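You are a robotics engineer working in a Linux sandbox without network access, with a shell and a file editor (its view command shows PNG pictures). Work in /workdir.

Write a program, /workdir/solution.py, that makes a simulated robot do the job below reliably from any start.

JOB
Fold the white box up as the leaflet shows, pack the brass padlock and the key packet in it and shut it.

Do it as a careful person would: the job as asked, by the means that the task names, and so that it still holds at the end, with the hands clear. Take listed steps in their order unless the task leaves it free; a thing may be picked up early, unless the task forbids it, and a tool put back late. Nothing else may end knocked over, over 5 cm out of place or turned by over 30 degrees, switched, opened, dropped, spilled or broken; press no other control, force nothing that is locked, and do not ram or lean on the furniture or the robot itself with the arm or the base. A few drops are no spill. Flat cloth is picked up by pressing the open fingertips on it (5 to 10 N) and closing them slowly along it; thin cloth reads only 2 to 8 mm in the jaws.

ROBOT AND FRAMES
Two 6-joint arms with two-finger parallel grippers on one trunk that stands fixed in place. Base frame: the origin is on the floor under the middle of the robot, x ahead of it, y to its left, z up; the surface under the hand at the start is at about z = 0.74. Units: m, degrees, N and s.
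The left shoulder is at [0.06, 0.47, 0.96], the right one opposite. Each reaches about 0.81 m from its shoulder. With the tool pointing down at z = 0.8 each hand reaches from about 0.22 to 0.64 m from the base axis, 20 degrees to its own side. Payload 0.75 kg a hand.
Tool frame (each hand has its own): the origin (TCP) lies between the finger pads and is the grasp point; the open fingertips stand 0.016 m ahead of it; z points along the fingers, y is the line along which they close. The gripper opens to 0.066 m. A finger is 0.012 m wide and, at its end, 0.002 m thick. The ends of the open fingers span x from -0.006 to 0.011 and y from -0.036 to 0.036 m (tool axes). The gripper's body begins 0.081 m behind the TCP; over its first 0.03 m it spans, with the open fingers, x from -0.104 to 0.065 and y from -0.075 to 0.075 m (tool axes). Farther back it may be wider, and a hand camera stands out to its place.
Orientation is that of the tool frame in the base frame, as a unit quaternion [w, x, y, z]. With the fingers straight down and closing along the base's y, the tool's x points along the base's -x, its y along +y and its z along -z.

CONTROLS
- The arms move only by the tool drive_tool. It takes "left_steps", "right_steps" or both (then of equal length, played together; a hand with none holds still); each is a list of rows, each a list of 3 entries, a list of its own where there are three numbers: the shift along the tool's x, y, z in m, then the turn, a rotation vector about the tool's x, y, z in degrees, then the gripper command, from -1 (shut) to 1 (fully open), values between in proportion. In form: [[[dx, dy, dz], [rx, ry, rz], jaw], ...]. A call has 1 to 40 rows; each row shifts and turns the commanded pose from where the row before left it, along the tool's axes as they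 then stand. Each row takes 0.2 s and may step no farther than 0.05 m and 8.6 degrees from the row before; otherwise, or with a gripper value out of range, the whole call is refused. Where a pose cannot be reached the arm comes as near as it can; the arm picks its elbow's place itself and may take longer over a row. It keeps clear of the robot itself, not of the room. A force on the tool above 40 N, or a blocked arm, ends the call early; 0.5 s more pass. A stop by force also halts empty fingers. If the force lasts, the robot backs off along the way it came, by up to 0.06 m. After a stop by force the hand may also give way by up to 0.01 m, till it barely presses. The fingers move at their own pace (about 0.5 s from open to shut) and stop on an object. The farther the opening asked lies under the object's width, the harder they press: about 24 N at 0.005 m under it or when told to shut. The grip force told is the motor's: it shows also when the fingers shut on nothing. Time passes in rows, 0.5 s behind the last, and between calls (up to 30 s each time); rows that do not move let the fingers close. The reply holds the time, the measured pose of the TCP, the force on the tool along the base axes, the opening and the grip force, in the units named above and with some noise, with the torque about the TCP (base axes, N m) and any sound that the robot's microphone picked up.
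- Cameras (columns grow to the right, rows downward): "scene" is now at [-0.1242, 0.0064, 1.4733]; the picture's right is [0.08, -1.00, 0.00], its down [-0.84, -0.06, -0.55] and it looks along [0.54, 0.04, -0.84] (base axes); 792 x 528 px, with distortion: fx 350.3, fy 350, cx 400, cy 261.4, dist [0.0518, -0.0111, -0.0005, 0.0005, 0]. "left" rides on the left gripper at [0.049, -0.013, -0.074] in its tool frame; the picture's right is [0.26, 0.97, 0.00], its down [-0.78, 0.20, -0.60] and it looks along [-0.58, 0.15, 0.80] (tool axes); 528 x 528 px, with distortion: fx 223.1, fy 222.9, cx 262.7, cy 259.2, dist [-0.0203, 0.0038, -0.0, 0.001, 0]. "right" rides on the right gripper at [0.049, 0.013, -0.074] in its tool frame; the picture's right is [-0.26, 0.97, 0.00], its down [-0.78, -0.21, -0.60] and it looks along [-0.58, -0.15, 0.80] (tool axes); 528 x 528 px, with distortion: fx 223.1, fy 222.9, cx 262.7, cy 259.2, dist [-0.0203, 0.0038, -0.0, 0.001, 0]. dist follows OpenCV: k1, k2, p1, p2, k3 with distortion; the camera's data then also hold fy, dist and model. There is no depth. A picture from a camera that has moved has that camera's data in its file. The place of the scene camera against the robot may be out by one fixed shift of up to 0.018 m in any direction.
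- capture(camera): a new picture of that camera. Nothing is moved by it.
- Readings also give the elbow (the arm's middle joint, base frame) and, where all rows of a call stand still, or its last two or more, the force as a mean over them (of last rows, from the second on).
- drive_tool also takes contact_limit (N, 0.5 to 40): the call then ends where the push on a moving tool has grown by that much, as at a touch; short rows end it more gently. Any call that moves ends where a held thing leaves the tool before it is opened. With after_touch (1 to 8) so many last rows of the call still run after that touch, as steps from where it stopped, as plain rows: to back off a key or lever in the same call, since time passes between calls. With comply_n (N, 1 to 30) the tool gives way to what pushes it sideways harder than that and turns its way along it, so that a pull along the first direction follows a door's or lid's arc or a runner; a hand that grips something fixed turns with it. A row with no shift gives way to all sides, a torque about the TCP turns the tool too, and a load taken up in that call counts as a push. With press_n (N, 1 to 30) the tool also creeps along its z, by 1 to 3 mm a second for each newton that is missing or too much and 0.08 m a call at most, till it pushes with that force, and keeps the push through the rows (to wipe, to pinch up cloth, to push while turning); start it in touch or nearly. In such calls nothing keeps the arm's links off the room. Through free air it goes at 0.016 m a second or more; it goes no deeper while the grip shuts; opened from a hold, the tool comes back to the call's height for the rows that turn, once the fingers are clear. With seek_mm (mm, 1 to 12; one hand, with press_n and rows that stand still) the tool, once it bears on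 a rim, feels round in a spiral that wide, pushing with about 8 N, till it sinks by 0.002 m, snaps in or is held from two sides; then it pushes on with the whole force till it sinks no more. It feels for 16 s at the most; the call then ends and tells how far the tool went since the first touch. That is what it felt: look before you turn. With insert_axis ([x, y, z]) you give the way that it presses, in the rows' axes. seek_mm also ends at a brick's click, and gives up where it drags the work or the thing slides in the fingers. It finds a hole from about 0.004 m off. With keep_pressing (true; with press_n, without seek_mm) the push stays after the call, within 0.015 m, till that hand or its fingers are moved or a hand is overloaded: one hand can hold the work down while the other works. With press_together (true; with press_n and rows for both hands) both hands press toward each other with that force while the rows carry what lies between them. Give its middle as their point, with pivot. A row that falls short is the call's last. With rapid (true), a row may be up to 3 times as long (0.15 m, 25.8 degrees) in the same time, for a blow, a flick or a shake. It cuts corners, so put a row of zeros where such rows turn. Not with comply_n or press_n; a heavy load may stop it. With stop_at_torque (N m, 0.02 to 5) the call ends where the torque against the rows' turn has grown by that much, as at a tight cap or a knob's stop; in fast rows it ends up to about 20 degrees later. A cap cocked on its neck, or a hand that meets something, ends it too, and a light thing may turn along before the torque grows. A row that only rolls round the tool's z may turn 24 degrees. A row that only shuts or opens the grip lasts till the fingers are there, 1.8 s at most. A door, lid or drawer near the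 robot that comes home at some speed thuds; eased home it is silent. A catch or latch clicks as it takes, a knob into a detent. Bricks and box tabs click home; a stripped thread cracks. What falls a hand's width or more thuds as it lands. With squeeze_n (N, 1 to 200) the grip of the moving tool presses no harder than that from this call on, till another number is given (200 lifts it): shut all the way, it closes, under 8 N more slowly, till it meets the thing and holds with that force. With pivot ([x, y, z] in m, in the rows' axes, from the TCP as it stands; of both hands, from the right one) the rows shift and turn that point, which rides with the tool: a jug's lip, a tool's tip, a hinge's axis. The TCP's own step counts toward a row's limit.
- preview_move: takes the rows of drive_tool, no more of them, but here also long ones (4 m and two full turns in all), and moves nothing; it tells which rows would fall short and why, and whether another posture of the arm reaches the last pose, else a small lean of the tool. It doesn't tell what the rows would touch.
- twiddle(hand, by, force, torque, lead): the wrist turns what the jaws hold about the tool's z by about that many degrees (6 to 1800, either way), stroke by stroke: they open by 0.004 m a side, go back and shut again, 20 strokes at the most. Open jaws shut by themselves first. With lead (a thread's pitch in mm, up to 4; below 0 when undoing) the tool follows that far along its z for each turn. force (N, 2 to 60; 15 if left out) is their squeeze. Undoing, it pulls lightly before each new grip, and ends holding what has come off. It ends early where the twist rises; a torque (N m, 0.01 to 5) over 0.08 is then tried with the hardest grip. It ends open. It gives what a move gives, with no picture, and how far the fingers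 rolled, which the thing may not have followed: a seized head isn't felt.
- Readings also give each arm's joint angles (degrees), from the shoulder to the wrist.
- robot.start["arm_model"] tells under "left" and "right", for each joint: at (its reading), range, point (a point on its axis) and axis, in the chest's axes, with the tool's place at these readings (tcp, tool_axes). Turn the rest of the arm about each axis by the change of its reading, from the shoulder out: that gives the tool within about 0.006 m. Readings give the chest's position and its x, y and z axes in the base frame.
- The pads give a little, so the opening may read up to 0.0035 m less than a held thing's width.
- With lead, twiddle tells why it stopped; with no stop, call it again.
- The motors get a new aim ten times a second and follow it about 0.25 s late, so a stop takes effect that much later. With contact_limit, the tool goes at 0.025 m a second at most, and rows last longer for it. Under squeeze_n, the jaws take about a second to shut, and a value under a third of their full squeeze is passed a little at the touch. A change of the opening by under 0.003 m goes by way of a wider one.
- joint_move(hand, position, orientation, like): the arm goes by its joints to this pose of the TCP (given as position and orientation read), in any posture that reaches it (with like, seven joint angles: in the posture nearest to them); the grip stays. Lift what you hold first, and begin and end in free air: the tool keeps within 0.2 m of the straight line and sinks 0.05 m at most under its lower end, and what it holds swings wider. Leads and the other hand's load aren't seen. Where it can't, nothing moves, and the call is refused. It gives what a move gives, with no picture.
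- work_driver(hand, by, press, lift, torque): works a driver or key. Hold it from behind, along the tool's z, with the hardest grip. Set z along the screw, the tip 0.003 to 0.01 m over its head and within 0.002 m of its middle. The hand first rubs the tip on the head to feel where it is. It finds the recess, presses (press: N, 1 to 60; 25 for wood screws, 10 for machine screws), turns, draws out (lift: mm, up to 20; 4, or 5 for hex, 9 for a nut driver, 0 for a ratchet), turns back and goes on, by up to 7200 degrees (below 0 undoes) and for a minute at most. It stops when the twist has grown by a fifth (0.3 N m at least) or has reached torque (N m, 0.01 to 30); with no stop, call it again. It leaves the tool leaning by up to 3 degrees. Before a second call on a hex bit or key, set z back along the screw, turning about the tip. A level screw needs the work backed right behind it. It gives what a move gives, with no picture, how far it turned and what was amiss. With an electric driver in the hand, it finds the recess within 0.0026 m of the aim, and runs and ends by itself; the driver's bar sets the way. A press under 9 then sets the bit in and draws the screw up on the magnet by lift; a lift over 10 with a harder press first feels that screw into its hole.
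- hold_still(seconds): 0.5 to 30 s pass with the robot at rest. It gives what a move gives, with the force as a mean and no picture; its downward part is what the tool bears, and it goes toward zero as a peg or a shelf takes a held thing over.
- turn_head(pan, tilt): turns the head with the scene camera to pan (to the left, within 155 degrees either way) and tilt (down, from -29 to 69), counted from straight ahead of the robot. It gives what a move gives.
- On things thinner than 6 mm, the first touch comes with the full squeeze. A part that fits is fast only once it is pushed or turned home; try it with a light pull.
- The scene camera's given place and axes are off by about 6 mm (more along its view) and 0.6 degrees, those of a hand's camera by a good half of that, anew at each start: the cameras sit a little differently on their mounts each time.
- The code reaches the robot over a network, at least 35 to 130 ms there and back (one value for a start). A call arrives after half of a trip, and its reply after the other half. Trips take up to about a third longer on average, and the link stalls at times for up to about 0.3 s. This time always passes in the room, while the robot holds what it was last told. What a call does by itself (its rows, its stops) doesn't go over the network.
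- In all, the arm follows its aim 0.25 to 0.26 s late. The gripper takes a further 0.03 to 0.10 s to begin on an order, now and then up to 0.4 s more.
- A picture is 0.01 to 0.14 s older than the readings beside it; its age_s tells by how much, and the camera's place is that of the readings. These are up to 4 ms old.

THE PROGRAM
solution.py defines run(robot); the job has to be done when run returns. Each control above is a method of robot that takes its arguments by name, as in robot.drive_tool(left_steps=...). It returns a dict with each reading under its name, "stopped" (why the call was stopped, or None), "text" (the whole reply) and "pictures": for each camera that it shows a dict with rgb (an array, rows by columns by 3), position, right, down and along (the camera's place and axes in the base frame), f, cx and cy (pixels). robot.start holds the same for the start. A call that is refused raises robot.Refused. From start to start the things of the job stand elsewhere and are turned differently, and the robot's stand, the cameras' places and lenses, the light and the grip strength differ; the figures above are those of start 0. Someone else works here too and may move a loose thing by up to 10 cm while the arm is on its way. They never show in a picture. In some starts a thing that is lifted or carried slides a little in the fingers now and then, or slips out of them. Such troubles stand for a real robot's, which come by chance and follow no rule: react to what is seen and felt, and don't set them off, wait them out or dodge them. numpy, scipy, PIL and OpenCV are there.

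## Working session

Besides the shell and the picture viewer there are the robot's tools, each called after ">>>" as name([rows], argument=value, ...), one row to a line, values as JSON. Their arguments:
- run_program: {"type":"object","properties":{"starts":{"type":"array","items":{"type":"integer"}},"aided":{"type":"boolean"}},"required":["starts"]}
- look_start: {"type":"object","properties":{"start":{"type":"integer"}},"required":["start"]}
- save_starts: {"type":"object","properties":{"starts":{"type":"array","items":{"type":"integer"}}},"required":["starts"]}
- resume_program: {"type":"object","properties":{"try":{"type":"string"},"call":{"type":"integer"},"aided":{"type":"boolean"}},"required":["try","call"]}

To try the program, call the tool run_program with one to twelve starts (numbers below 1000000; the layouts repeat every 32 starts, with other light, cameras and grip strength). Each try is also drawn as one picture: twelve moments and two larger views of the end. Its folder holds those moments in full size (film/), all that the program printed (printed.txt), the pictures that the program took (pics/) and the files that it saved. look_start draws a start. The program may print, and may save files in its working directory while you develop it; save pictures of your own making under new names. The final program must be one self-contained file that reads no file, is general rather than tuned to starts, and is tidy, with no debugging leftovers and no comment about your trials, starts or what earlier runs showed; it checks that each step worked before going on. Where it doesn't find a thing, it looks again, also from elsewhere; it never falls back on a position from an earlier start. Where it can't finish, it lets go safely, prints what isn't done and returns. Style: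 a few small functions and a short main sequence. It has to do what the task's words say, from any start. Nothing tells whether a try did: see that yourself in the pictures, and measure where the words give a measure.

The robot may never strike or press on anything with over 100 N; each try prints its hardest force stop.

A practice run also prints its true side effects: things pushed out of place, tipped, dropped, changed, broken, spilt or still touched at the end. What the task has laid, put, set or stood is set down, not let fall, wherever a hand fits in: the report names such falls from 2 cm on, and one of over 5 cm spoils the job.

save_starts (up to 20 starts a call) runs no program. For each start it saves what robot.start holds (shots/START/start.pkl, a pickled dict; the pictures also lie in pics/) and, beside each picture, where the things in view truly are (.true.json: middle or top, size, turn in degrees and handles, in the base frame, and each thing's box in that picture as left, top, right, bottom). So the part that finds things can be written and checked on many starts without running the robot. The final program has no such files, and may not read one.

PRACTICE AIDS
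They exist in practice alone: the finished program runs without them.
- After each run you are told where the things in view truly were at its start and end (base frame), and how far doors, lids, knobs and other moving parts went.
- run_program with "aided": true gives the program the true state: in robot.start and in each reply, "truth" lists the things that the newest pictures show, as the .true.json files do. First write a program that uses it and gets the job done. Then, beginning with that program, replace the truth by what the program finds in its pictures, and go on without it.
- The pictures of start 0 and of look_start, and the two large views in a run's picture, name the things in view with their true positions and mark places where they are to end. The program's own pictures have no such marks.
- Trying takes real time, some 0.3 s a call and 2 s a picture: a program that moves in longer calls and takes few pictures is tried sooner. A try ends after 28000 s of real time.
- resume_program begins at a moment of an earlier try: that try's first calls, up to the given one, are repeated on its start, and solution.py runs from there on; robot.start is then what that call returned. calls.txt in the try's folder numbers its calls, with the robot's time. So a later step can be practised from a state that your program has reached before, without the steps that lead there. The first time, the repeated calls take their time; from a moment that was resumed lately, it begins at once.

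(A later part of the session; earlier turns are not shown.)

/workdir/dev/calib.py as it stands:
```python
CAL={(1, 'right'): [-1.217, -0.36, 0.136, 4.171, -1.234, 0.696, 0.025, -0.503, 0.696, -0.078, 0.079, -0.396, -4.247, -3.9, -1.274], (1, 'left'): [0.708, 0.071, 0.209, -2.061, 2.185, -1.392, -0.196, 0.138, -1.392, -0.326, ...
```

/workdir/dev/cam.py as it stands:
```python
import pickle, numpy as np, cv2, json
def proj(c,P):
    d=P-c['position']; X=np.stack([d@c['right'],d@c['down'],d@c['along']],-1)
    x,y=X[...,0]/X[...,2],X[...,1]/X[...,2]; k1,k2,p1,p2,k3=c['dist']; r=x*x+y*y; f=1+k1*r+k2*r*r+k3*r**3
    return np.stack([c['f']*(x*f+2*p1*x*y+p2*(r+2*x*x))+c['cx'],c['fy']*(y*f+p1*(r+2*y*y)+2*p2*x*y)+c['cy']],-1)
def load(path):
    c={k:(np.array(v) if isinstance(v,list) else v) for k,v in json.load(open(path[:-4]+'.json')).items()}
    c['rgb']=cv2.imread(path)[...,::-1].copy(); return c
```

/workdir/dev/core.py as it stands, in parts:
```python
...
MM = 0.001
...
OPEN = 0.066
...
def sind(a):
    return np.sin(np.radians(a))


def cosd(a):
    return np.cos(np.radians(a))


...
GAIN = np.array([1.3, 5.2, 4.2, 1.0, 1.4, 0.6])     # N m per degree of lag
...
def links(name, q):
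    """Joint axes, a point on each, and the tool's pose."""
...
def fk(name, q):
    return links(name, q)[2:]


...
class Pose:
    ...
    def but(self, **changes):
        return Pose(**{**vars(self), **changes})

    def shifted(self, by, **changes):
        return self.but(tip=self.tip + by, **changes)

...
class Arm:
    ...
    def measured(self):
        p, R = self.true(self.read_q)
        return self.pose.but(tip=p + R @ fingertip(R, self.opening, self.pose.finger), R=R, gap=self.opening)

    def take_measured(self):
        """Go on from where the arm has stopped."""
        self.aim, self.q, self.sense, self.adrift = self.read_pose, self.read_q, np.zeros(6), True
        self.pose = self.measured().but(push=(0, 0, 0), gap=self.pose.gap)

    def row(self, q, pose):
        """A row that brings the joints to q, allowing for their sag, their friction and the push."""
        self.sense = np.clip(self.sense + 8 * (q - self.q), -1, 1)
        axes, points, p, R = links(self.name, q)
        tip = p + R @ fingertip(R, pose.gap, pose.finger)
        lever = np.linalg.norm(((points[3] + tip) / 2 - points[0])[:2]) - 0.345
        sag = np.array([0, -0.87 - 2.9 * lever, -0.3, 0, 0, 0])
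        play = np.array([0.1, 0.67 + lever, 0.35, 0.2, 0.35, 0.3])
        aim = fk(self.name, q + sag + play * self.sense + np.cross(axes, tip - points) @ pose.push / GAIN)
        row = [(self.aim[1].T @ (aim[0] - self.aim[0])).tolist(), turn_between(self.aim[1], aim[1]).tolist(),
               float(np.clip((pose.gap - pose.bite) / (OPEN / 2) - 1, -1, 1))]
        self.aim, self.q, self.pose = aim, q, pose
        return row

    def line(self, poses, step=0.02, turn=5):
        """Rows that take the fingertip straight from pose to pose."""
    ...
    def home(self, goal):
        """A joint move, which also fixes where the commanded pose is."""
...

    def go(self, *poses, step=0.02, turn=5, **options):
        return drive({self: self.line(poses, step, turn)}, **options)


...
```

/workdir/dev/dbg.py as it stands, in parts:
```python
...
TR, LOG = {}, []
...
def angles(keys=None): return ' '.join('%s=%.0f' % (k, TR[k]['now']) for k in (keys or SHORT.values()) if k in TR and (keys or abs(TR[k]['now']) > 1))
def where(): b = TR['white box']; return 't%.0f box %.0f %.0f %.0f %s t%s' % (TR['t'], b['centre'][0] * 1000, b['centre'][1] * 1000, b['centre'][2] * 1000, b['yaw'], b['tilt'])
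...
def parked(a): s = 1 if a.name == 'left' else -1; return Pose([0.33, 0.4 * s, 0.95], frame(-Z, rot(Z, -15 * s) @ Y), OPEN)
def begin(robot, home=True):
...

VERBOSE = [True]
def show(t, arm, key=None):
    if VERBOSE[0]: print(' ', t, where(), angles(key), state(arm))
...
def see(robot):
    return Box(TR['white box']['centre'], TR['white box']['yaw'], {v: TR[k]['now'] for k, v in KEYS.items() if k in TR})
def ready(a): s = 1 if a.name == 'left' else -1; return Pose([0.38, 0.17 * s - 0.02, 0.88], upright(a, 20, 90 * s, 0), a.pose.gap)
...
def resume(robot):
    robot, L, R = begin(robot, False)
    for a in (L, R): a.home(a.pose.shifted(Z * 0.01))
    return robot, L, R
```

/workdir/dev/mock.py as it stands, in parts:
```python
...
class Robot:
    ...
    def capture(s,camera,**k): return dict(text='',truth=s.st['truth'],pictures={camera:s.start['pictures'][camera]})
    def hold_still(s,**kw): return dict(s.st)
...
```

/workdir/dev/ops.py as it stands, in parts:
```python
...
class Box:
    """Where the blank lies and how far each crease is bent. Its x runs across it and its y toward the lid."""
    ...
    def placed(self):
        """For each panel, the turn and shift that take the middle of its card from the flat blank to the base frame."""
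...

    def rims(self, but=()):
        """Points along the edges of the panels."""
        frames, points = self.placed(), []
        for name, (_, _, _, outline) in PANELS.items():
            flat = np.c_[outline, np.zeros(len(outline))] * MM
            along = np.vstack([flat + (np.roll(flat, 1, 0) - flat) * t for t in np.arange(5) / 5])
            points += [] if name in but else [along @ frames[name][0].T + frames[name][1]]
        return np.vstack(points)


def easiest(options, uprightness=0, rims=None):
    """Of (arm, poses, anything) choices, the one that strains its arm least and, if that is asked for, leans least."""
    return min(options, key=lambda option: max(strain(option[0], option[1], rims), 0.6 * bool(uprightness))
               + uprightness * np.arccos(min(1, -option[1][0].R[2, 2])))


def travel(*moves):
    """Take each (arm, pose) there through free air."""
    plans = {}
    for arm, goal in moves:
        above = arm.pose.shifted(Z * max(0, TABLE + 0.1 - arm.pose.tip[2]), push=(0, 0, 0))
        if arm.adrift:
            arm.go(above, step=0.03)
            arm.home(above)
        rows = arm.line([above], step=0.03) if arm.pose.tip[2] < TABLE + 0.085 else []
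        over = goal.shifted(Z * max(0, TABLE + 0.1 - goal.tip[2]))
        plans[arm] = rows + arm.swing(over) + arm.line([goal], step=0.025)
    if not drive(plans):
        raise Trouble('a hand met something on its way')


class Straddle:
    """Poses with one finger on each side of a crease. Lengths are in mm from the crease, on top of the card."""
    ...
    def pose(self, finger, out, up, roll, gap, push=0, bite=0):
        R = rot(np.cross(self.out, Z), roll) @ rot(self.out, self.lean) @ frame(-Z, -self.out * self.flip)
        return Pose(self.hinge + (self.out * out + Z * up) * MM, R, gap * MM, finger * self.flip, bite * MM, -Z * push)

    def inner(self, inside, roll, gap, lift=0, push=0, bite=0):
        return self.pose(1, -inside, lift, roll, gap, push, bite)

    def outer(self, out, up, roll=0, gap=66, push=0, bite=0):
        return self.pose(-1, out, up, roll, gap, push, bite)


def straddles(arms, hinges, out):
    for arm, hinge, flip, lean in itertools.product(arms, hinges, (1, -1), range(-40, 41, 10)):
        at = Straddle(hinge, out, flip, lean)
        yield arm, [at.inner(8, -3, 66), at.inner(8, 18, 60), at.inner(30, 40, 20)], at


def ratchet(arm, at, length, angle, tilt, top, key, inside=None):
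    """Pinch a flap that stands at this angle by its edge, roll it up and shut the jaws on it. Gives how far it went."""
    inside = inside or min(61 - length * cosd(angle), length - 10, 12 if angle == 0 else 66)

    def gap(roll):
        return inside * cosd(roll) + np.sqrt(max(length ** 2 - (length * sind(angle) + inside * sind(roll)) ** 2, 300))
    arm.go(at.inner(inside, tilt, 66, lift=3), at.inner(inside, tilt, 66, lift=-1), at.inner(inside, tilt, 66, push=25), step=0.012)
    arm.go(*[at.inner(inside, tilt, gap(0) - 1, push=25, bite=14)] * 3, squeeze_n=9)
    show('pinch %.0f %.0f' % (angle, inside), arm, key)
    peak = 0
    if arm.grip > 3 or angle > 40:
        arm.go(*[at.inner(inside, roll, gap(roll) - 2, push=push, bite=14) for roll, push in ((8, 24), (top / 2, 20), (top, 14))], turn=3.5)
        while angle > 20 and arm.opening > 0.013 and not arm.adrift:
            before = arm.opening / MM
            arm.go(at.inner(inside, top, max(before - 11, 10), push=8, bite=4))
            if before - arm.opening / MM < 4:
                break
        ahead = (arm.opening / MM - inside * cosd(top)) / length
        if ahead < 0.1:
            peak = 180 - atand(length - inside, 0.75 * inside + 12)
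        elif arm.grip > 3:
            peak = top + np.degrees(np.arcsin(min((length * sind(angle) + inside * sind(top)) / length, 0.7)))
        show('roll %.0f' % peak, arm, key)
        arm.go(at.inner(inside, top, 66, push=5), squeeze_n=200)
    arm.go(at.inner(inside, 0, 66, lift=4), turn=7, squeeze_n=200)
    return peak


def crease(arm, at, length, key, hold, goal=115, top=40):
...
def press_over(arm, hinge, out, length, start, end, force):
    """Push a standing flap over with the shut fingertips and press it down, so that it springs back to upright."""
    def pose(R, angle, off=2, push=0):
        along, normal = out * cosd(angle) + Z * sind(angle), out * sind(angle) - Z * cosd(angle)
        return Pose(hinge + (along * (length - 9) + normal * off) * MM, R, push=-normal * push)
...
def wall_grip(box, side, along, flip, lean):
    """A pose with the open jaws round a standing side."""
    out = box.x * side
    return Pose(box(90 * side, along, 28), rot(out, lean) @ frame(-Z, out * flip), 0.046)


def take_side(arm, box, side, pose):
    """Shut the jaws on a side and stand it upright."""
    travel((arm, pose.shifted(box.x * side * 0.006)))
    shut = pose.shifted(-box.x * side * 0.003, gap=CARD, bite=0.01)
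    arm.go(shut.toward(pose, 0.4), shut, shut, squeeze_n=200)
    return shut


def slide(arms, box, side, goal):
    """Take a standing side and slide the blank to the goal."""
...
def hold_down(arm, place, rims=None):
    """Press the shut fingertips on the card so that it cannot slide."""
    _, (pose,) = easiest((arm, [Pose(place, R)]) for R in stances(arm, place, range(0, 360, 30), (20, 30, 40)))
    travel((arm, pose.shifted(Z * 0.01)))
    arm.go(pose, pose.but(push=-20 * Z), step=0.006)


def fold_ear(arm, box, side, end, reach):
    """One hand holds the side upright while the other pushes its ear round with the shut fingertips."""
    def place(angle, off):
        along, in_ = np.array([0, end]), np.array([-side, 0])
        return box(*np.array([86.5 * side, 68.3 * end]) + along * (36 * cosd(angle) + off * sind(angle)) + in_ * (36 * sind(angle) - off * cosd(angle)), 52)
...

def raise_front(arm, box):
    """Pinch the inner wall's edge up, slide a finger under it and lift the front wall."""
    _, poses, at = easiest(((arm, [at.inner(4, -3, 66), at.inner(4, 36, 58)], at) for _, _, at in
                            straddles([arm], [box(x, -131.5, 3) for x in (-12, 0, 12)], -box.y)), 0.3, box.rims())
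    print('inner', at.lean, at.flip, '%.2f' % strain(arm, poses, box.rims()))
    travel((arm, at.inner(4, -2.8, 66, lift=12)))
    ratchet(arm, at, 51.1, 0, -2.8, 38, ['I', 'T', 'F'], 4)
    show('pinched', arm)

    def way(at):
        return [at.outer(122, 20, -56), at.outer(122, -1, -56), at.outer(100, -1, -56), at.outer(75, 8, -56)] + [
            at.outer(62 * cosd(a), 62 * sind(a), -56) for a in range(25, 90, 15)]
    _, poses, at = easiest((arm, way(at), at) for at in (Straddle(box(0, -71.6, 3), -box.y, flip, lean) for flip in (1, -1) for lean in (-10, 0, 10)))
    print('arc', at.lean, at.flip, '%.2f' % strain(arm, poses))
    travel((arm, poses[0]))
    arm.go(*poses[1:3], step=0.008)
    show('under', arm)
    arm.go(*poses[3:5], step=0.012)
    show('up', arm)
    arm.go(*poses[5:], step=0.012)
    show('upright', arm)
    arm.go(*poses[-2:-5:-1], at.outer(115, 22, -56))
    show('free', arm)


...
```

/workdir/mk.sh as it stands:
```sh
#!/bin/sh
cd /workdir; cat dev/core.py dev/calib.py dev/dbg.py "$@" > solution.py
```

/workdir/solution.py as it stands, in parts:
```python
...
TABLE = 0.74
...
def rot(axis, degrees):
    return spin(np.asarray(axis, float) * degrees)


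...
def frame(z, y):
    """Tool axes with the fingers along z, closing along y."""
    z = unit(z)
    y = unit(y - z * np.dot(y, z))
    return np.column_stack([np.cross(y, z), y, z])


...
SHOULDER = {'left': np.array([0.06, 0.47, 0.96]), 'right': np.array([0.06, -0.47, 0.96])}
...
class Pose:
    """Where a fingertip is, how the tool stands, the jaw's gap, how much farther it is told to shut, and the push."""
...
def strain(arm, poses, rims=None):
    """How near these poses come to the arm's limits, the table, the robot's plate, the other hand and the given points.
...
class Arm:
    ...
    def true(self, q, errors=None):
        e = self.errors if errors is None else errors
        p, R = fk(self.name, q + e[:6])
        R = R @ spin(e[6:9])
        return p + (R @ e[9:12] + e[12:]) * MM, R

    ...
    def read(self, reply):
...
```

```bash
cd /workdir; cat > tmp/lay.py <<'EOF'
import json,pickle,numpy as np
exec(open('solution.py').read())
class O: pass
L,R=O(),O(); L.name,R.name='left','right'; L.other,R.other=R,L
L.pose=Pose([.3,.5,1.1],np.eye(3)); R.pose=Pose([.3,-.5,1.1],np.eye(3))
for s in range(32):
    T={}
    for c in ('scene','left','right'):
        for t in json.load(open(f'shots/{s}/pics/000_{c}.true.json'))['things']: T[t['name']]=t
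    b=T['white box']; out='%2d box %4.0f %4.0f %4.0f'%(s,b['centre'][0]*1e3,b['centre'][1]*1e3,b['yaw']%360)
    for n,off in (('brass padlock',0),('key packet',90)):
        t=T[n]; p=np.array(t['centre']); p[2]=TABLE+.003; jaw=rot(Z,t['yaw']+off)@X
        best=min((round(strain(L,[Pose(p,rot(jaw,lean)@frame(-Z,jaw*f),.06)]),2),lean) for lean in range(-40,41,10) for f in (1,-1))
        out+=' | %s %4.0f %4.0f %4.0f d%.2f s%.2f'%(n[:1],p[0]*1e3,p[1]*1e3,t['yaw'],np.linalg.norm((p-SHOULDER['left'])[:2]),best[0])
    print(out,[k for k in T if not k.startswith('white') and k not in('brass padlock','key packet')])
EOF
python3 tmp/lay.py; cat tmp/top2.py | head -30
```

```text
 0 box  467  -76  192 | b  394  212  123 d0.42 s0.00 | k  564  228  -92 d0.56 s0.48 []
 1 box  422  -65  173 | b  492  198   16 d0.51 s0.00 | k  410  216    3 d0.43 s0.00 []
 2 box  469 -122  175 | b  291  162   54 d0.38 s0.00 | k  442  141 -158 d0.50 s0.02 ['lever key']
 3 box  465 -177  348 | b  383  188 -121 d0.43 s0.00 | k  607  177 -143 d0.62 s0.99 ['lever key']
 4 box  337 -123  205 | b  278  110  -80 d0.42 s0.00 | k  445  174  123 d0.49 s0.00 []
 5 box  430  -57  190 | b  313  152 -141 d0.41 s0.00 | k  601  171 -150 d0.62 s0.83 ['deadbolt', 'keyhole curtain', 'lock case']
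 6 box  529 -231  167 | b  580  158   39 d0.61 s0.34 | k  455   67  135 d0.56 s0.26 []
 7 box  469  -47  177 | b  374  214   19 d0.41 s0.00 | k  435  319 -106 d0.40 s0.00 []
 8 box  342   22  209 | b  309  299  152 d0.30 s0.00 | k  438  278  -91 d0.42 s0.00 []
 9 box  353 -215  170 | b  381  167 -126 d0.44 s0.00 | k  548   90  110 d0.62 s0.39 ['lever key']
10 box  364 -126  343 | b  559  128 -108 d0.60 s0.31 | k  355  209   56 d0.39 s0.00 []
11 box  397 -213  168 | b  373  113   64 d0.47 s0.00 | k  581   35   41 d0.68 s9.00 ['deadbolt', 'cover screw', 'keyhole curtain', 'lever key', 'lock cover']
12 box  375 -117  193 | b  319  121   57 d0.43 s0.00 | k  486  171  111 d0.52 s0.00 []
13 box  446  -94  198 | b  490  254   92 d0.48 s0.00 | k  520  178 -105 d0.54 s0.48 []
14 box  384 -144  186 | b  534   99 -127 d0.60 s0.29 | k  630  191  154 d0.63 s0.59 []
15 box  327  -49  188 | b  300  333  161 d0.28 s0.00 | k  367  225   26 d0.39 s0.00 []
16 box  379  -54  176 | b  349  253  178 d0.36 s0.00 | k  455  240 -109 d0.46 s0.00 []
17 box  418 -183  177 | b  689  159  -19 d0.70 s9.00 | k  468  240   75 d0.47 s0.00 ['cover screw', 'lever key', 'deadbolt']
18 box  413  -80  154 | b  347  101 -130 d0.47 s0.00 | k  605  136 -129 d0.64 s9.00 []
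19 box  340 -151  187 | b  532   80    4 d0.61 s0.56 | k  400  183  118 d0.44 s0.00 []
20 box  399   23  164 | b  590  288 -133 d0.56 s0.17 | k  344  291  -25 d0.34 s0.00 []
21 box  421 -107  168 | b  319  169  -52 d0.40 s0.00 | k  490  233  107 d0.49 s0.00 []
22 box  371  -63  179 | b  292  151  163 d0.39 s0.00 | k  486  163  175 d0.53 s0.00 []
23 box  424  -49  187 | b  382  335  -17 d0.35 s0.00 | k  422  204  -35 d0.45 s0.00 []
24 box  402 -167  194 | b  406   44 -169 d0.55 s0.12 | k  564   34  105 d0.67 s0.82 []
25 box  483 -154  171 | b  364  105 -178 d0.48 s0.00 | k  477  213  158 d0.49 s0.00 []
26 box  427  -89  155 | b  387  133  107 d0.47 s0.00 | k  560  283 -144 d0.53 s0.14 ['lever key']
27 box  407  -38  192 | b  440  208  -31 d0.46 s0.00 | k  602  157  -13 d0.63 s0.42 ['lever key']
28 box  458 -101  145 | b  375  150  142 d0.45 s0.00 | k  563  188 -142 d0.58 s0.65 []
29 box  309  -32  171 | b  276  332   -2 d0.26 s0.35 | k  492  326  -65 d0.46 s0.00 []
30 box  362 -201  152 | b  320  165   98 d0.40 s0.00 | k  404  125   76 d0.49 s0.00 []
31 box  387    4  163 | b  308  218  -47 d0.35 s0.00 | k  538  212 -152 d0.54 s0.18 ['lever key']
import sys; sys.path.insert(0,'dev')
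from cam import *
ims=[]
for s in map(int,sys.argv[1:]):
    d=pickle.load(open(f'shots/{s}/start.pkl','rb')); c=d['pictures']['scene']
    xs=np.arange(0.85,0.1,-0.002); ys=np.arange(0.5,-0.75,-0.002)
    P=np.stack(list(np.meshgrid(xs,ys,indexing='ij'))+[np.full((len(xs),len(ys)),0.74)],-1)
    uv=proj(c,P).astype(np.float32)
    im=cv2.remap(c['rgb'][...,::-1].copy(),uv[...,0],uv[...,1],cv2.INTER_LINEAR)
    for x in np.arange(0.2,0.81,0.1): cv2.line(im,(0,int((0.85-x)/0.002)),(999,int((0.85-x)/0.002)),(255,200,0),1); cv2.putText(im,'%.1f'%x,(2,int((0.85-x)/0.002)),0,0.4,(0,255,255))
    for y in np.arange(-0.7,0.5,0.1): cv2.line(im,(int((0.5-y)/0.002),0),(int((0.5-y)/0.002),999),(255,200,0),1); cv2.putText(im,'%.1f'%y,(int((0.5-y)/0.002),370),0,0.4,(0,255,255))
    cv2.putText(im,str(s),(25,20),0,0.7,(0,255,255),2); ims.append(im)
while len(ims)%2: ims.append(ims[0]*0)
cv2.imwrite('tmp/a.png',np.vstack([np.hstack(ims[i:i+2]) for i in range(0,len(ims),2)]))
```

```bash
cd /workdir; cat > tmp/top3.py <<'EOF'
import sys; sys.path.insert(0,'dev')
from cam import *
ims=[]; res=0.004
for s in range(32):
    d=pickle.load(open(f'shots/{s}/start.pkl','rb')); c=d['pictures']['scene']
    xs=np.arange(0.85,0.1,-res); ys=np.arange(0.6,-0.75,-res)
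    P=np.stack(list(np.meshgrid(xs,ys,indexing='ij'))+[np.full((len(xs),len(ys)),0.74)],-1)
    uv=proj(c,P).astype(np.float32)
    im=cv2.remap(c['rgb'][...,::-1].copy(),uv[...,0],uv[...,1],cv2.INTER_LINEAR)
    for x in (.2,.4,.6): cv2.line(im,(0,int((0.85-x)/res)),(999,int((0.85-x)/res)),(255,200,0),1)
    for y in (.3,0,-.5): cv2.line(im,(int((0.6-y)/res),0),(int((0.6-y)/res),999),(255,200,0),1)
    cv2.putText(im,str(s),(5,180),0,0.6,(0,255,255),2); ims.append(im)
cv2.imwrite('tmp/a.png',np.vstack([np.hstack(ims[i:i+4]) for i in range(0,len(ims),4)]))
EOF
python3 tmp/top3.py
```

```text
(no output)
```

View /workdir/tmp/a.png

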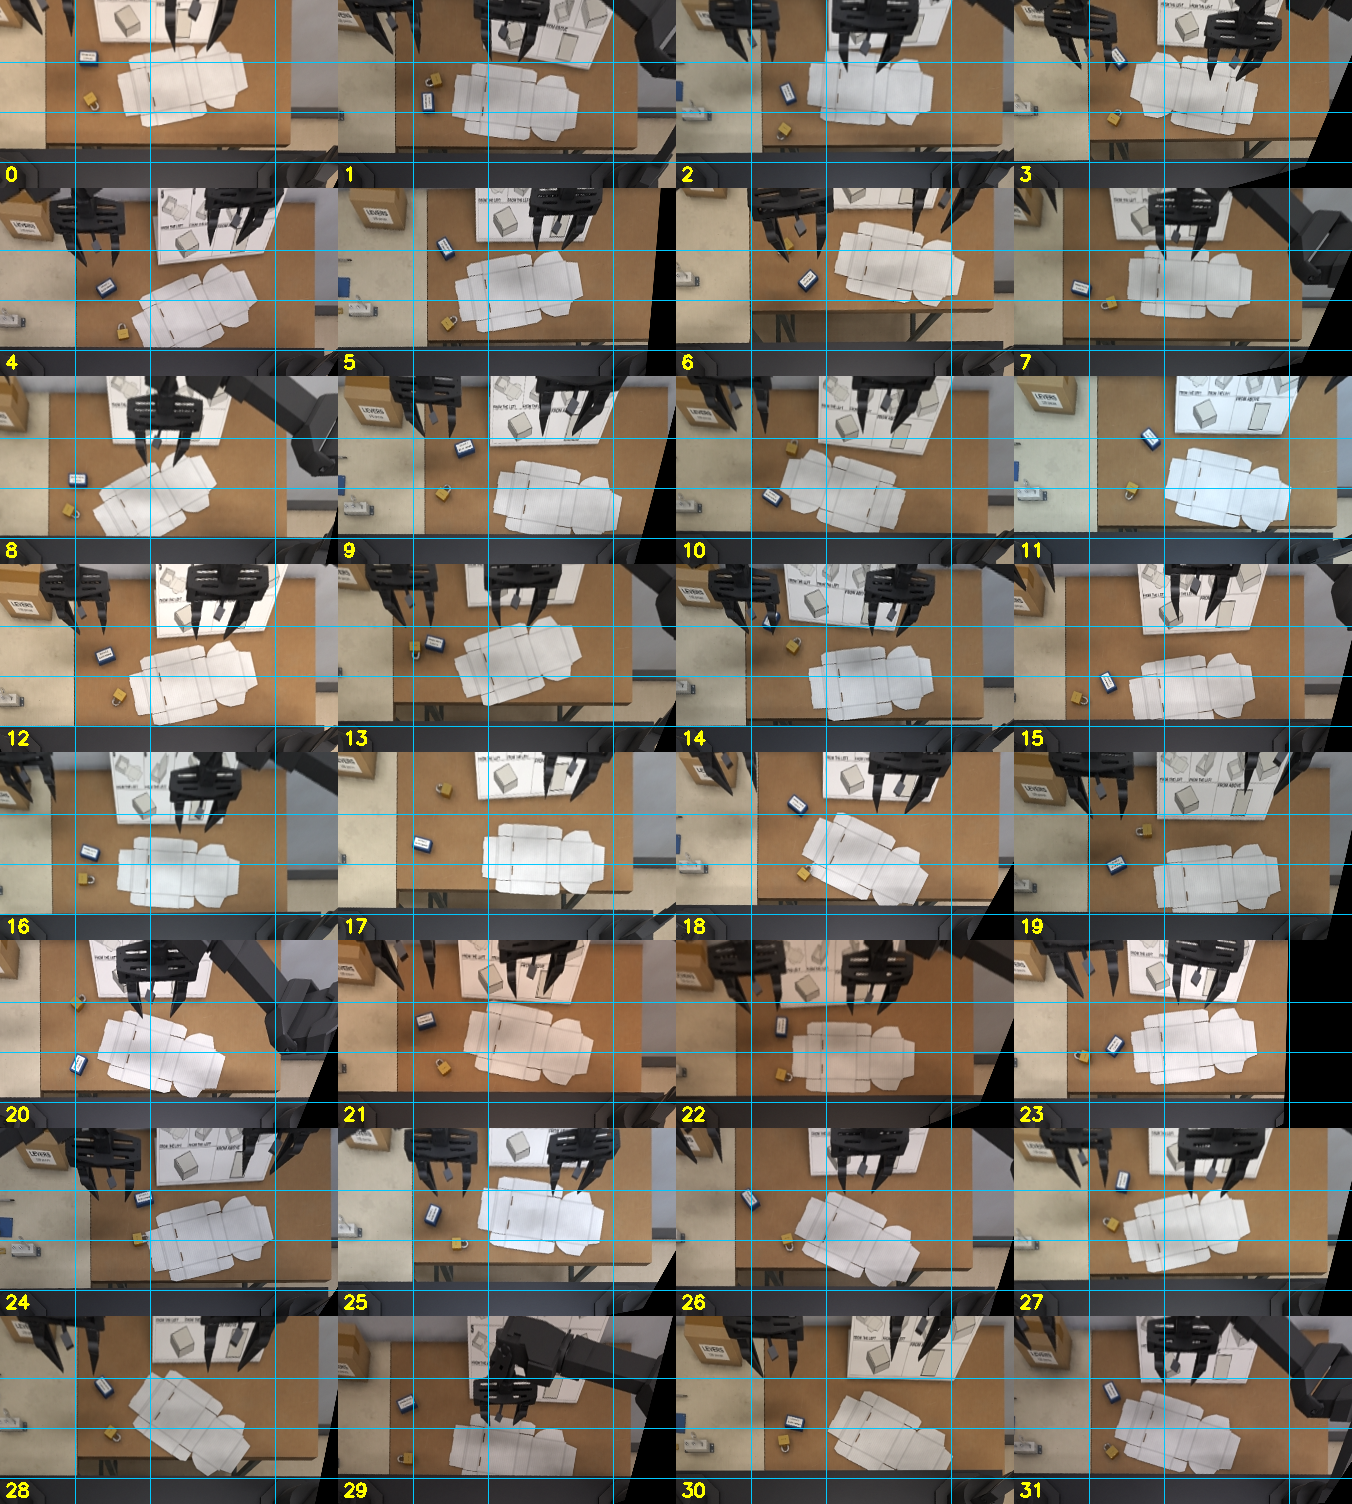

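```bash
cd /workdir; grep -n capture runs/042_start1/calls.txt runs/042_start23/calls.txt
python3 - <<'EOF'
s=open('dev/core.py').read()
s=s.replace('''        aim = fk(self.name, q + sag + play * self.sense + np.cross(axes, tip - points) @ pose.push / GAIN)''','''        aim = fk(self.name, q + sag + play * self.sense + np.cross(axes, tip - points) @ (pose.push + self.load) / GAIN)''')
s=s.replace('''        self.aim, self.q, self.sense, self.adrift = self.read_pose, self.read_q, np.zeros(6), True
''','''        self.aim, self.q, self.sense, self.load, self.adrift = self.read_pose, self.read_q, np.zeros(6), np.zeros(3), True
''')
s=s.replace('''    def go(self, *poses''','''    def stiffen(self, share=0.7, most=14):
        """Push harder by a share of the force that keeps the fingertip from its place."""
        axes, points, p, R = links(self.name, self.q)
        levers = np.cross(axes, self.pose.tip - points)
        self.load = self.load + share * np.linalg.solve(levers.T @ (levers / np.degrees(GAIN)[:, None]), self.pose.tip - self.measured().tip)
        self.load *= most / max(most, np.linalg.norm(self.load))

    def go(self, *poses''')
open('dev/core.py','w').write(s)
s=open('dev/ops.py').read()
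s=s[:s.index('def raise_front')]
s=s.replace("        above = arm.pose.shifted(Z * max(0, TABLE + 0.1 - arm.pose.tip[2]), push=(0, 0, 0))\n","        above, arm.load = arm.pose.shifted(Z * max(0, TABLE + 0.1 - arm.pose.tip[2]), push=(0, 0, 0)), np.zeros(3)\n")
s+='''def across_front(arm, box, way):
    """The easiest of the ways that a function gives for the jaws across the front wall."""
    ats = (Straddle(box(0, -71.6, 3), -box.y, flip, lean) for flip in (1, -1) for lean in range(-30, 31, 10))
    return easiest(((arm, way(at), at) for at in ats), 0.3)[1:]


def raise_front(arm, box):
    """One hand lifts the blank by a side while the other slides a finger under the front wall, then raises it."""
    poses, at = across_front(arm, box, lambda at: [at.outer(130, 3, -45), at.outer(95, 3, -45)] + [
        at.outer(88 * cosd(a), 88 * sind(a), -45) for a in (15, 30, 45)] + [at.outer(62 * cosd(a), 62 * sind(a), -50) for a in (60, 75, 88)])
    print('arc', at.lean, at.flip, '%.2f' % strain(arm, poses))
    travel((arm, poses[0]))
    _, (grip,), side = easiest(((arm.other, [wall_grip(box, side, 0, flip, lean)], side) for side in (1, -1) for flip in (1, -1)
                                for lean in range(-30, 31, 10)), 0.3)
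    shut = take_side(arm.other, box, side, grip)
    arm.other.go(shut.shifted(Z * 0.03), step=0.01)
    show('lifted', arm.other)
    arm.go(poses[1], step=0.01)
    show('under', arm)
    arm.other.go(shut, grip, grip, step=0.01)
    hold_down(arm.other, box(0, 90, 3))
    show('held', arm.other)
    arm.go(*poses[2:5], step=0.012)
    show('up', arm)
    arm.go(*poses[5:], step=0.012)
    show('upright', arm)
    arm.go(*poses[-2:-4:-1], at.outer(115, 25, -45))
    show('free', arm)


def roll_in(arm, box):
    """One finger stands the front wall up and rolls the inner wall over, while the other backs it, until the tabs click."""
    def way(at):
        poses = [at.inner(-110, -45, 50, lift=58), at.inner(-80, -45, 50, lift=58)]
        poses += [at.inner(-90 * cosd(a), -45, 50, lift=90 * sind(a)) for a in (45, 60, 75, 90)]
        poses += [at.inner(16, -45, 50, lift=87), at.inner(30, -44, 50, lift=76)]
        return poses + [at.outer(1.5, *row) for row in ((35, -32, 45), (35, -9, 37), (32, 0, 32), (26, 0, 26), (21, 0, 19), (18, 0, 10))]
    poses, at = across_front(arm, box, way)
    print('roll', at.lean, at.flip, '%.2f' % strain(arm, poses))
    travel((arm, poses[0]))
    for i, j in ((1, 5), (5, 6), (6, 7), (7, 8), (8, 9), (9, 10), (10, 11), (11, 12), (12, 13), (13, 14)):
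        arm.go(*[p.but(bite=0.003 * (j > 9) + 0.006 * (j > 13)) for p in poses[i:j] + [poses[j - 1]]], step=0.008, turn=4, squeeze_n=200)
        show('r%d %s' % (j, arm.load.round()), arm)
        arm.stiffen()
    arm.robot.capture(camera='scene')
    arm.load *= 0
    arm.go(at.outer(8, 18, 0, 26), at.outer(8, 18, 0, 26), at.outer(8, 80, 0, 26))
    show('free', arm)


def grasps(arm, place, yaw):
    """Poses with the open jaws round a thing, closing along a bearing."""
    for flip, lean in itertools.product((0, 180), range(-40, 41, 10)):
        jaw = rot(Z, yaw + flip) @ X
        yield Pose([place[0], place[1], TABLE + 0.004], rot(jaw, lean) @ frame(-Z, jaw), OPEN), flip, lean
'''
open('dev/ops.py','w').write(s)
EOF
cat > dev/f9.py <<'EOF'
def park(robot, L, name, off, goal):
    t = TR[name]
    _, (a, b) = easiest(((L, [a, b]) for a, f, l in grasps(L, t['centre'], t['yaw'] + off) for b, f2, l2 in grasps(L, goal, 0) if l == l2), 0.3)
    travel((L, a))
    L.go(a.but(gap=0.04, bite=0.04), a.but(gap=0.04, bite=0.04), a.but(gap=0.04, bite=0.04), squeeze_n=200)
    show('got', L)
    L.go(a.but(gap=0.04, bite=0.04).shifted(Z * 0.03), b.but(gap=0.04, bite=0.04).shifted(Z * 0.03), b.but(gap=0.04, bite=0.04))
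    L.go(b, b, b.shifted(Z * 0.05))
    print(TR[name]['centre'], TR[name]['yaw'])
def main(robot):
    robot, L, R = resume(robot)
    for n, off, g in (('key packet', 90, (0.33, 0.29)), ('brass padlock', 0, (0.45, 0.29))):
        if TR[n]['centre'][1] < 0.25: park(robot, L, n, off, g)
    travel((L, ready(L)), (R, ready(R)))
    raise_front(L, see(robot))
    roll_in(L, see(robot))
    travel((L, ready(L)), (R, ready(R)))
    robot.capture(camera='left'); robot.capture(camera='right')
    print(where(), angles())
EOF
./mk.sh dev/ops.py dev/f9.py; python3 dev/mock.py 1 v | cut -c1-60 | tail -32
```

```text
runs/042_start1/calls.txt:3:3 3.6 s capture
runs/042_start1/calls.txt:119:119 230.5 s capture
runs/042_start1/calls.txt:142:142 279.3 s capture
runs/042_start1/calls.txt:145:145 283.9 s capture
runs/042_start1/calls.txt:146:146 284.0 s capture
runs/042_start23/calls.txt:3:3 3.9 s capture
runs/042_start23/calls.txt:108:108 220.4 s capture
runs/042_start23/calls.txt:133:133 274.5 s capture
runs/042_start23/calls.txt:138:138 281.5 s capture
runs/042_start23/calls.txt:139:139 281.6 s capture
  got t0 box 422 -65 741 173.0 t0  l e[ 2 -1  3] r[-1 -1  0]
[0.41, 0.216, 0.748] 3.0
  got t0 box 422 -65 741 173.0 t0  l e[ 2 -1  4] r[ 0 -1  0]
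[0.492, 0.198, 0.748] 16.0
arc 0 -1 0.32
  lifted t0 box 422 -65 741 173.0 t0  r e[ 6  4 22] r[ 2 -2 
  under t0 box 422 -65 741 173.0 t0  l e[ 5 -3  7] r[ 0 -1  
  held t0 box 422 -65 741 173.0 t0  r e[-10  -9 -17] r[-1  2
  up t0 box 422 -65 741 173.0 t0  l e[ 3 -5 24] r[-2 -2  0] 
  upright t0 box 422 -65 741 173.0 t0  l e[ 3 -3  9] r[-1 -1
  free t0 box 422 -65 741 173.0 t0  l e[ 3 -2 18] r[-1 -2  0
roll -20 -1 0.82
  r5 [0. 0. 0.] t0 box 422 -65 741 173.0 t0  l e[ 5 -4 14] r
  r6 [ 1. -1. -6.] t0 box 422 -65 741 173.0 t0  l e[ 1  0 -2
  r7 [-2.  2. -4.] t0 box 422 -65 741 173.0 t0  l e[ 0 -1  0
  r8 [-2.  3. -3.] t0 box 422 -65 741 173.0 t0  l e[-1 -1  0
  r9 [-2.  3. -3.] t0 box 422 -65 741 173.0 t0  l e[-3  1 -1
  r10 [ 1. -0. -6.] t0 box 422 -65 741 173.0 t0  l e[0 1 1] 
  r11 [ 1. -1. -7.] t0 box 422 -65 741 173.0 t0  l e[0 0 1] 
  r12 [ 1. -1. -7.] t0 box 422 -65 741 173.0 t0  l e[ 0  2 -
  r13 [ 1. -1. -5.] t0 box 422 -65 741 173.0 t0  l e[ 2 -2  
  r14 [  2.  -3. -10.] t0 box 422 -65 741 173.0 t0  l e[ 2 -
  free t0 box 422 -65 741 173.0 t0  l e[ 4 -6 28] r[-2 -1  0
t0 box 422 -65 741 173.0 t0 
ok rows 247
left [ -59.    2.   58. -103.   13. -108.] [-26.  54. 132.  
right [ 34.  12.  54. -33.  41. -28.] [ 59.  44. 107.  19.  
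```

>>> resume_program(try="042_start1", call=118, aided=true)

```text
start 1: the program ran to its end; ended at 296 s after 39 calls; force stops 0; side effects: none; picture: runs/043_start1/film.png
truly, at the start (base frame, m): white box middle [0.422, -0.065, 0.741], turned 173.0 degrees; brass padlock middle [0.492, 0.198, 0.748], turned 16.0 degrees; white box inside top [0.422, -0.066, 0.743], turned 173.0 degrees; key packet middle [0.41, 0.216, 0.748], turned 3.0 degrees; white box right side middle [0.31, -0.051, 0.741], turned to -0.0 degrees (shut 90.0, open 0.0); white box inner wall middle [0.441, 0.092, 0.741], turned to -0.0 degrees (shut 90.0, open 0.0); white box right back ear middle [0.298, -0.148, 0.741], turned to 0.0 degrees (shut 90.0, open 0.0); white box right front ear middle [0.322, 0.046, 0.741], turned to -0.0 degrees (shut 90.0, open 0.0); white box back wall middle [0.41, -0.162, 0.741], turned to -0.0 degrees (shut 90.0, open 0.0); white box wall top middle [0.438, 0.063, 0.741], turned to -0.0 degrees (shut 90.0, open 0.0); white box front wall middle [0.434, 0.033, 0.741], turned to -0.0 degrees (shut 90.0, open 0.0); white box right lid wing middle [0.298, -0.245, 0.741], turned to 0.0 degrees (shut 90.0, open 0.0); white box left side middle [0.535, -0.078, 0.741], turned to -0.0 degrees (shut 90.0, open 0.0); white box lid middle [0.399, -0.254, 0.741], turned to 0.0 degrees (shut 90.0, open 0.0); white box left back ear middle [0.523, -0.175, 0.741], turned to 0.0 degrees (shut 90.0, open 0.0); white box left front ear middle [0.546, 0.019, 0.741], turned to -0.0 degrees (shut 90.0, open 0.0)
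truly, at the end (base frame, m): white box middle [0.366, -0.073, 0.742], turned 176.0 degrees; brass padlock middle [0.451, 0.291, 0.748], turned 0.0 degrees; white box inside top [0.366, -0.075, 0.743], turned 176.0 degrees; key packet middle [0.332, 0.291, 0.748], turned 90.0 degrees; white box back wall middle [0.359, -0.171, 0.741], turned to 0.0 degrees (shut 90.0, open 0.0); white box inner wall middle [0.378, 0.084, 0.742], turned to 0.0 degrees (shut 90.0, open 0.0); white box lid middle [0.352, -0.264, 0.742], turned to 0.0 degrees (shut 90.0, open 0.0); white box left back ear middle [0.472, -0.179, 0.742], turned to 0.2 degrees (shut 90.0, open 0.0); white box wall top middle [0.376, 0.055, 0.742], turned to -0.0 degrees (shut 90.0, open 0.0); white box left lid wing middle [0.454, -0.275, 0.742], turned to 0.1 degrees (shut 90.0, open 0.0); white box right back ear middle [0.253, -0.162, 0.759], turned to 0.0 degrees (shut 90.0, open 0.0); white box front wall middle [0.374, 0.025, 0.742], turned to -0.0 degrees (shut 90.0, open 0.0); white box right front ear middle [0.267, 0.032, 0.759], turned to -0.0 degrees (shut 90.0, open 0.0); white box right lid wing middle [0.25, -0.259, 0.742], turned to 0.1 degrees (shut 90.0, open 0.0); white box left side middle [0.479, -0.081, 0.742], turned to 0.1 degrees (shut 90.0, open 0.0); white box lid flap middle [0.346, -0.352, 0.742], turned to 0.0 degrees (shut 90.0, open 0.0)
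truly, parts that move: white box right side turns from 90 (shut) to 0 (open) degrees: -0 at the start, -0 to 109.8 on the way, 40.1 at the end; white box inner wall turns from 90 (shut) to 0 (open) degrees: -0 at the start, -0 to 0.3 on the way, 0 at the end; white box right back ear turns from 90 (shut) to 0 (open) degrees: 0 at the start, 0 to 0.1 on the way, 0 at the end; white box right front ear turns from 90 (shut) to 0 (open) degrees: -0 at the start, -0 to -0 on the way, -0 at the end; white box back wall turns from 90 (shut) to 0 (open) degrees: -0 at the start, -0 to 0.1 on the way, 0 at the end; white box wall top turns from 90 (shut) to 0 (open) degrees: -0 at the start, -0.3 to -0 on the way, -0 at the end; white box front wall turns from 90 (shut) to 0 (open) degrees: -0 at the start, -0.1 to 0.1 on the way, -0 at the end; white box right lid wing turns from 90 (shut) to 0 (open) degrees: 0 at the start, 0 to 0.1 on the way, 0.1 at the end
  got t232 box 369 -71 742 176.0 t0 R=47 l e[-1  0 -1] r[0 0 0] F[-1  1  6] g42.4/20
[0.332, 0.291, 0.748] 90.0
  got t244 box 369 -71 742 176.0 t0 R=47 l e[1 0 0] r[ 0  0 -1] F[ 0 -1  7] g39.7/21
[0.451, 0.291, 0.748] 0.0
arc 0 -1 0.08
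  lifted t258 box 369 -71 741 176.0 t0 R=40 r e[ 1 -3  0] r[-1  0  0] F[ 1  1 -7] g0.0/17
  under t260 box 369 -71 741 176.0 t0 R=40 l e[0 0 1] r[0 0 0] F[-6  6  6] g65.5/0
  held t267 box 369 -71 741 176.0 t0 R=40 r e[ 1 -2 -1] r[0 0 0] F[ 0  2 23] g0.0/17
  up t269 box 369 -71 741 176.0 t0 R=40 l e[-2  1  0] r[0 0 0] F[ 1  0 -8] g65.5/0
  upright t271 box 369 -71 741 176.0 t0 R=40 l e[-1  1  0] r[0 0 0] F[-7  9  3] g65.5/0
  free t273 box 369 -71 741 176.0 t0 R=40 l e[0 0 0] r[0 0 0] F[ 8 -6 -9] g65.5/0
roll -10 -1 0.82
  r5 [0. 0. 0.] t279 box 369 -71 741 176.0 t0 R=40 l e[ 0  1 -1] r[0 0 0] F[-6  8  4] g49.3/0
  r6 [-0. -0.  1.] t280 box 369 -71 741 176.0 t0 R=40 l e[1 1 1] r[0 0 0] F[-7  7  3] g49.3/0
  r7 [ 1. -3. -1.] t281 box 369 -71 741 176.0 t0 R=40 l e[ 0  0 -1] r[0 0 0] F[-6  8  5] g49.3/0
  r8 [ 1. -2. -1.] t283 box 369 -71 741 176.0 t0 R=40 l e[-1 -1  1] r[0 0 0] F[-6  8  4] g49.3/0
  r9 [ 1. -2. -1.] t284 box 369 -71 741 176.0 t0 R=40 l e[-2  0  1] r[0 0 0] F[-7 10  3] g45.0/0
  r10 [ 3. -4. -3.] t287 box 369 -71 741 176.0 t0 R=40 l e[ 1 -2  0] r[0 0 0] F[-8 15  2] g33.8/0
  r11 [ 1. -2. -2.] t289 box 369 -71 741 176.0 t0 R=40 l e[-1 -1  0] r[0 0 0] F[-10  16   1] g29.6/0
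  r12 [ 1. -1. -2.] t290 box 369 -71 741 176.0 t0 R=40 l e[ 0 -2  0] r[0 0 0] F[ 3 -7  2] g23.5/0
  r13 [ 0.  0. -1.] t291 box 369 -71 741 176.0 t0 R=40 l e[ 0  1 -3] r[0 0 0] F[ 11 -19  -6] g16.5/0
  r14 [-0.  1.  1.] t292 box 369 -71 741 176.0 t0 R=40 l e[-1 -5  0] r[0 0 0] F[ 10 -20  -6] g0.0/15
  free t294 box 369 -71 741 176.0 t0 R=40 l e[-1  1  0] r[0 0 0] F[ 1 -1 -6] g26.1/0
t296 box 366 -73 742 176.0 t0 R=40
```

```bash
cd /workdir
python3 - <<'EOF'
s=open('dev/ops.py').read()
s=s.replace('''    def rims(self''','''    def on(self, panel, x, y, off=0, bends=()):
        """A place of the flat blank, so far off the card's outer face, where these bends would take it."""
        R, t = Box(self.centre, self.yaw, {**self.bends, **dict(bends)}).placed()[panel]
        return t + R @ [x, y, -1.5 - off] * MM

    def rims(self''')
a=s.index("    _, (grip,), side = easiest(((arm.other"); b=s.index("    hold_down(arm.other, box(0, 90, 3))")
s=s[:a]+'''    grip, shut = tip_up(arm.other, box, -1)
    arm.go(poses[1], step=0.01)
    show('under', arm)
    arm.other.go(shut, grip, grip, step=0.01)
'''+s[b:]
s=s.replace('''def raise_front(''','''def tip_up(arm, box, end):
    """Take a side and tilt the box, so that this end of the blank comes off the table."""
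    _, (grip,), side = easiest(((arm, [wall_grip(box, side, 0, flip, lean * end)], side) for side in (1, -1) for flip in (1, -1)
                                for lean in (30 * side, 38 * side)), 0.3)
    shut = take_side(arm, box, side, grip)
    tilt, edge = rot(box.x, 7 * end), box(0, -71.6 * end)
    arm.go(shut.but(tip=edge + tilt @ (shut.tip - edge) + Z * 0.012, R=tilt @ shut.R), step=0.008, turn=3)
    show('tipped %.2f' % strain(arm, [grip]), arm)
    return grip, shut


def raise_front(''')
s+='''

def lid_place(box, angle, along, off=0):
    back = min(0.55 * angle, 86)
    return box.on('lid', 0, 124.4 + along, off, {'back': back, 'lid': angle - back})


def toward_lid(arm, box, way):
    """The easiest of the ways that a function gives for a hand that leans toward the lid."""
    def stance(aside, turn):
        return lambda lean: rot(box.y, aside) @ rot(box.x, -lean) @ frame(-Z, rot(Z, turn) @ box.x)
    return easiest(((arm, way(stance(aside, turn))) for aside in (-20, -10, 0, 10, 20) for turn in (0, 90, 180, 270)), 0.3)[1]


def raise_lid(arm, box):
    """One hand tips the box while the other gets under the lid, then stands it up."""
    poses = toward_lid(arm, box, lambda R: [Pose(box(0, 285, 6), R(45)), Pose(box(0, 243, 6), R(45))] + [
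        Pose(lid_place(box, angle, 108, max(0, 22 - angle / 3)), R(45 - angle / 10)) for angle in range(15, 106, 15)])
    print('lid %.2f' % strain(arm, poses))
    travel((arm, poses[0]))
    grip, shut = tip_up(arm.other, box, 1)
    arm.go(poses[1], step=0.01)
    show('under', arm)
    arm.other.go(shut, shut.but(push=-10 * Z), step=0.01)
    arm.go(*poses[2:5], step=0.015)
    show('up', arm)
    arm.go(*poses[5:], step=0.015)
    show('upright', arm)
    arm.go(*poses[-2:-6:-1], poses[-5].shifted(box.y * 0.04))
    arm.other.go(grip, grip)
    show('free', arm)


def shut_lid(arm, box):
    """One hand holds the front wall down while the other brings the lid over and presses it home."""
    hold_down(arm.other, box(0, -68.5, 56))
    show('held', arm.other)
    start = box.bends['back'] + box.bends['lid']
    angles = [*np.linspace(start, 120, 6), 130, 140, 150, 160, 170, 180]
    poses = toward_lid(arm, box, lambda R: [Pose(lid_place(box, start, 105, 35), R(45))] + [
        Pose(lid_place(box, angle, 105, max(0, 22 - angle / 3)), R(50 - angle / 8)) for angle in angles])
    print('shut %.2f' % strain(arm, poses))
    travel((arm, poses[0]))
    arm.go(*poses[1:7], step=0.015)
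    for pose in poses[7:]:
        show('s', arm)
        arm.stiffen()
        arm.go(pose, step=0.008)
    show('down', arm)
    arm.go(poses[-1].shifted(-box.y * 0.005, push=-10 * Z), poses[-1].shifted(-box.y * 0.005, push=-10 * Z))
    show('pressed', arm)
    arm.robot.hold_still(seconds=5)
    arm.load *= 0
    arm.go(poses[-1], poses[-1].shifted(Z * 0.01), step=0.005)
    show('eased', arm)
    arm.go(poses[-1].shifted(Z * 0.06), step=0.01)
    show('off', arm)
'''
s=s.replace("squeeze_n=9)","squeeze_n=11)").replace("push=25","push=22").replace("((8, 24), (top / 2, 20), (top, 14))","((8, 22), (top / 2, 19), (top, 14))")
open('dev/ops.py','w').write(s)
EOF
cat > dev/f9.py <<'EOF'
def move(robot, L, name, off, goal, high=0.03, up=0):
    t = TR[name]
    _, (a, b) = easiest(((L, [a, b]) for a, f, l in grasps(L, t['centre'], t['yaw'] + off) for b, f2, l2 in grasps(L, goal, 0) if l == l2), 0.3)
    travel((L, a))
    b = b.shifted(Z * up)
    L.go(*[a.but(gap=0.04, bite=0.04)] * 3, squeeze_n=200)
    L.go(a.but(gap=0.04, bite=0.04).shifted(Z * high), b.but(gap=0.04, bite=0.04).shifted(Z * high), b.but(gap=0.04, bite=0.04))
    L.go(b.but(gap=0.054), b.but(gap=0.054), b.but(gap=0.054).shifted(Z * 0.07))
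def flap_up(robot, holder, arm, hinges, out, length, key, place, end, force):
    box = see(robot)
    hold_down(holder, box(*place))
    arm, poses, at = easiest(straddles([arm], [box(*h, 3) for h in hinges], box.R @ [*out, 0]), 0.3)
    crease(arm, at, length, [key], box(*place), goal=100)
    if holder.adrift: hold_down(holder, box(*place))
    box = see(robot)
    press_over(arm, box(*hinges[0], 1.5), box.R @ [*out, 0], length, 55, end, force)
    travel((holder, holder.pose.shifted(Z * 0.08, push=(0, 0, 0))))
    print(where(), angles())
def main(robot):
    robot, L, R = begin(robot)
    VERBOSE[0] = False
    for n, off, g in (('brass padlock', 0, (0.46, 0.27)), ('key packet', 90, (0.33, 0.27))):
        move(robot, L, n, off, g)
    flap_up(robot, L, R, [(86.5, 0), (86.5, 45)], (1, 0), 53, 'R', (0, -160, 3), 158, 24)
    slide([R], see(robot), 1, Box([0.39, -0.04], 180))
    flap_up(robot, L, R, [(-86.5, 0), (-86.5, 45)], (-1, 0), 53, 'L', (0, -160, 3), 158, 24)
    for side in (1, -1):
        for arm, end in ((R, 1), (L, -1)):
            travel((L, ready(L)), (R, ready(R)))
            fold_ear(arm, see(robot), side, end, 160)
    travel((L, ready(L)), (R, ready(R)))
    print(where(), angles())
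    VERBOSE[0] = True
    raise_front(L, see(robot))
    roll_in(L, see(robot))
    travel((L, ready(L)), (R, ready(R)))
    robot.capture(camera='left'); robot.capture(camera='right')
    print(where(), angles())
    VERBOSE[0] = False
    if TR['I']['now'] < 80 and TR['t'] > 0: return
    flap_up(robot, L, R, [(82, 206)], (1, 0), 44.6, 'rw', (0, 20, 3), 172, 12)
    flap_up(robot, L, R, [(-82, 206)], (-1, 0), 44.6, 'lw', (0, 20, 3), 172, 12)
    flap_up(robot, L, R, [(0, 257.5)], (0, 1), 44.1, 'flap', (0, 20, 3), 172, 12)
    travel((L, ready(L)), (R, ready(R)))
    VERBOSE[0] = True
    raise_lid(R, see(robot))
    travel((L, ready(L)), (R, parked(R)))
    box = see(robot)
    for n, off, x in (('brass padlock', 0, 32), ('key packet', 90, -32)):
        move(robot, L, n, off, box(x, 5), 0.08, 0.003)
    shut_lid(R, see(robot))
    travel((L, parked(L)), (R, parked(R)))
    robot.capture(camera='scene')
    print(where(), angles())
EOF
sed -i "s/^def show(t, arm, key=None):/def show(t, arm, key=None):\n    if key is None and VERBOSE[0]: key = [k for k in SHORT.values() if k in TR and abs(TR[k]['now'] - SEEN.get(k, 0)) > 1.5]; SEEN.update({k: TR[k]['now'] for k in key}); key = key or ['F']/; s/^VERBOSE = \[True\]/VERBOSE, SEEN = [True], {}/" dev/dbg.py
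./mk.sh dev/ops.py dev/f9.py; python3 dev/mock.py 1 v | grep -E "^[a-su-z]|tipped" | cut -c1-90
```

```text
arc 0 -1 0.09
  tipped 0.21 t0 box 390 -40 740 180 t0 R=70 L=70 rf=75 lf=75 rb=75 lb=75 r e[ 3  4 16] r[
roll -10 -1 0.68
lid 0.18
  tipped 0.06 t0 box 390 -40 740 180 t0 F=-0 l e[ 5 -5 21] r[-2 -1  0] F[ 0 -1  0] g3.0/8
shut 1.66
ok rows 1669
left [ -62.  -14.   52. -101.   17. -138.] [-16.  59. 124.  13. 101. 158.]
right [   2.  -11.   37.  -83.   17. -158.] [ 62.  65. 130.  78.  84. 156.]
```

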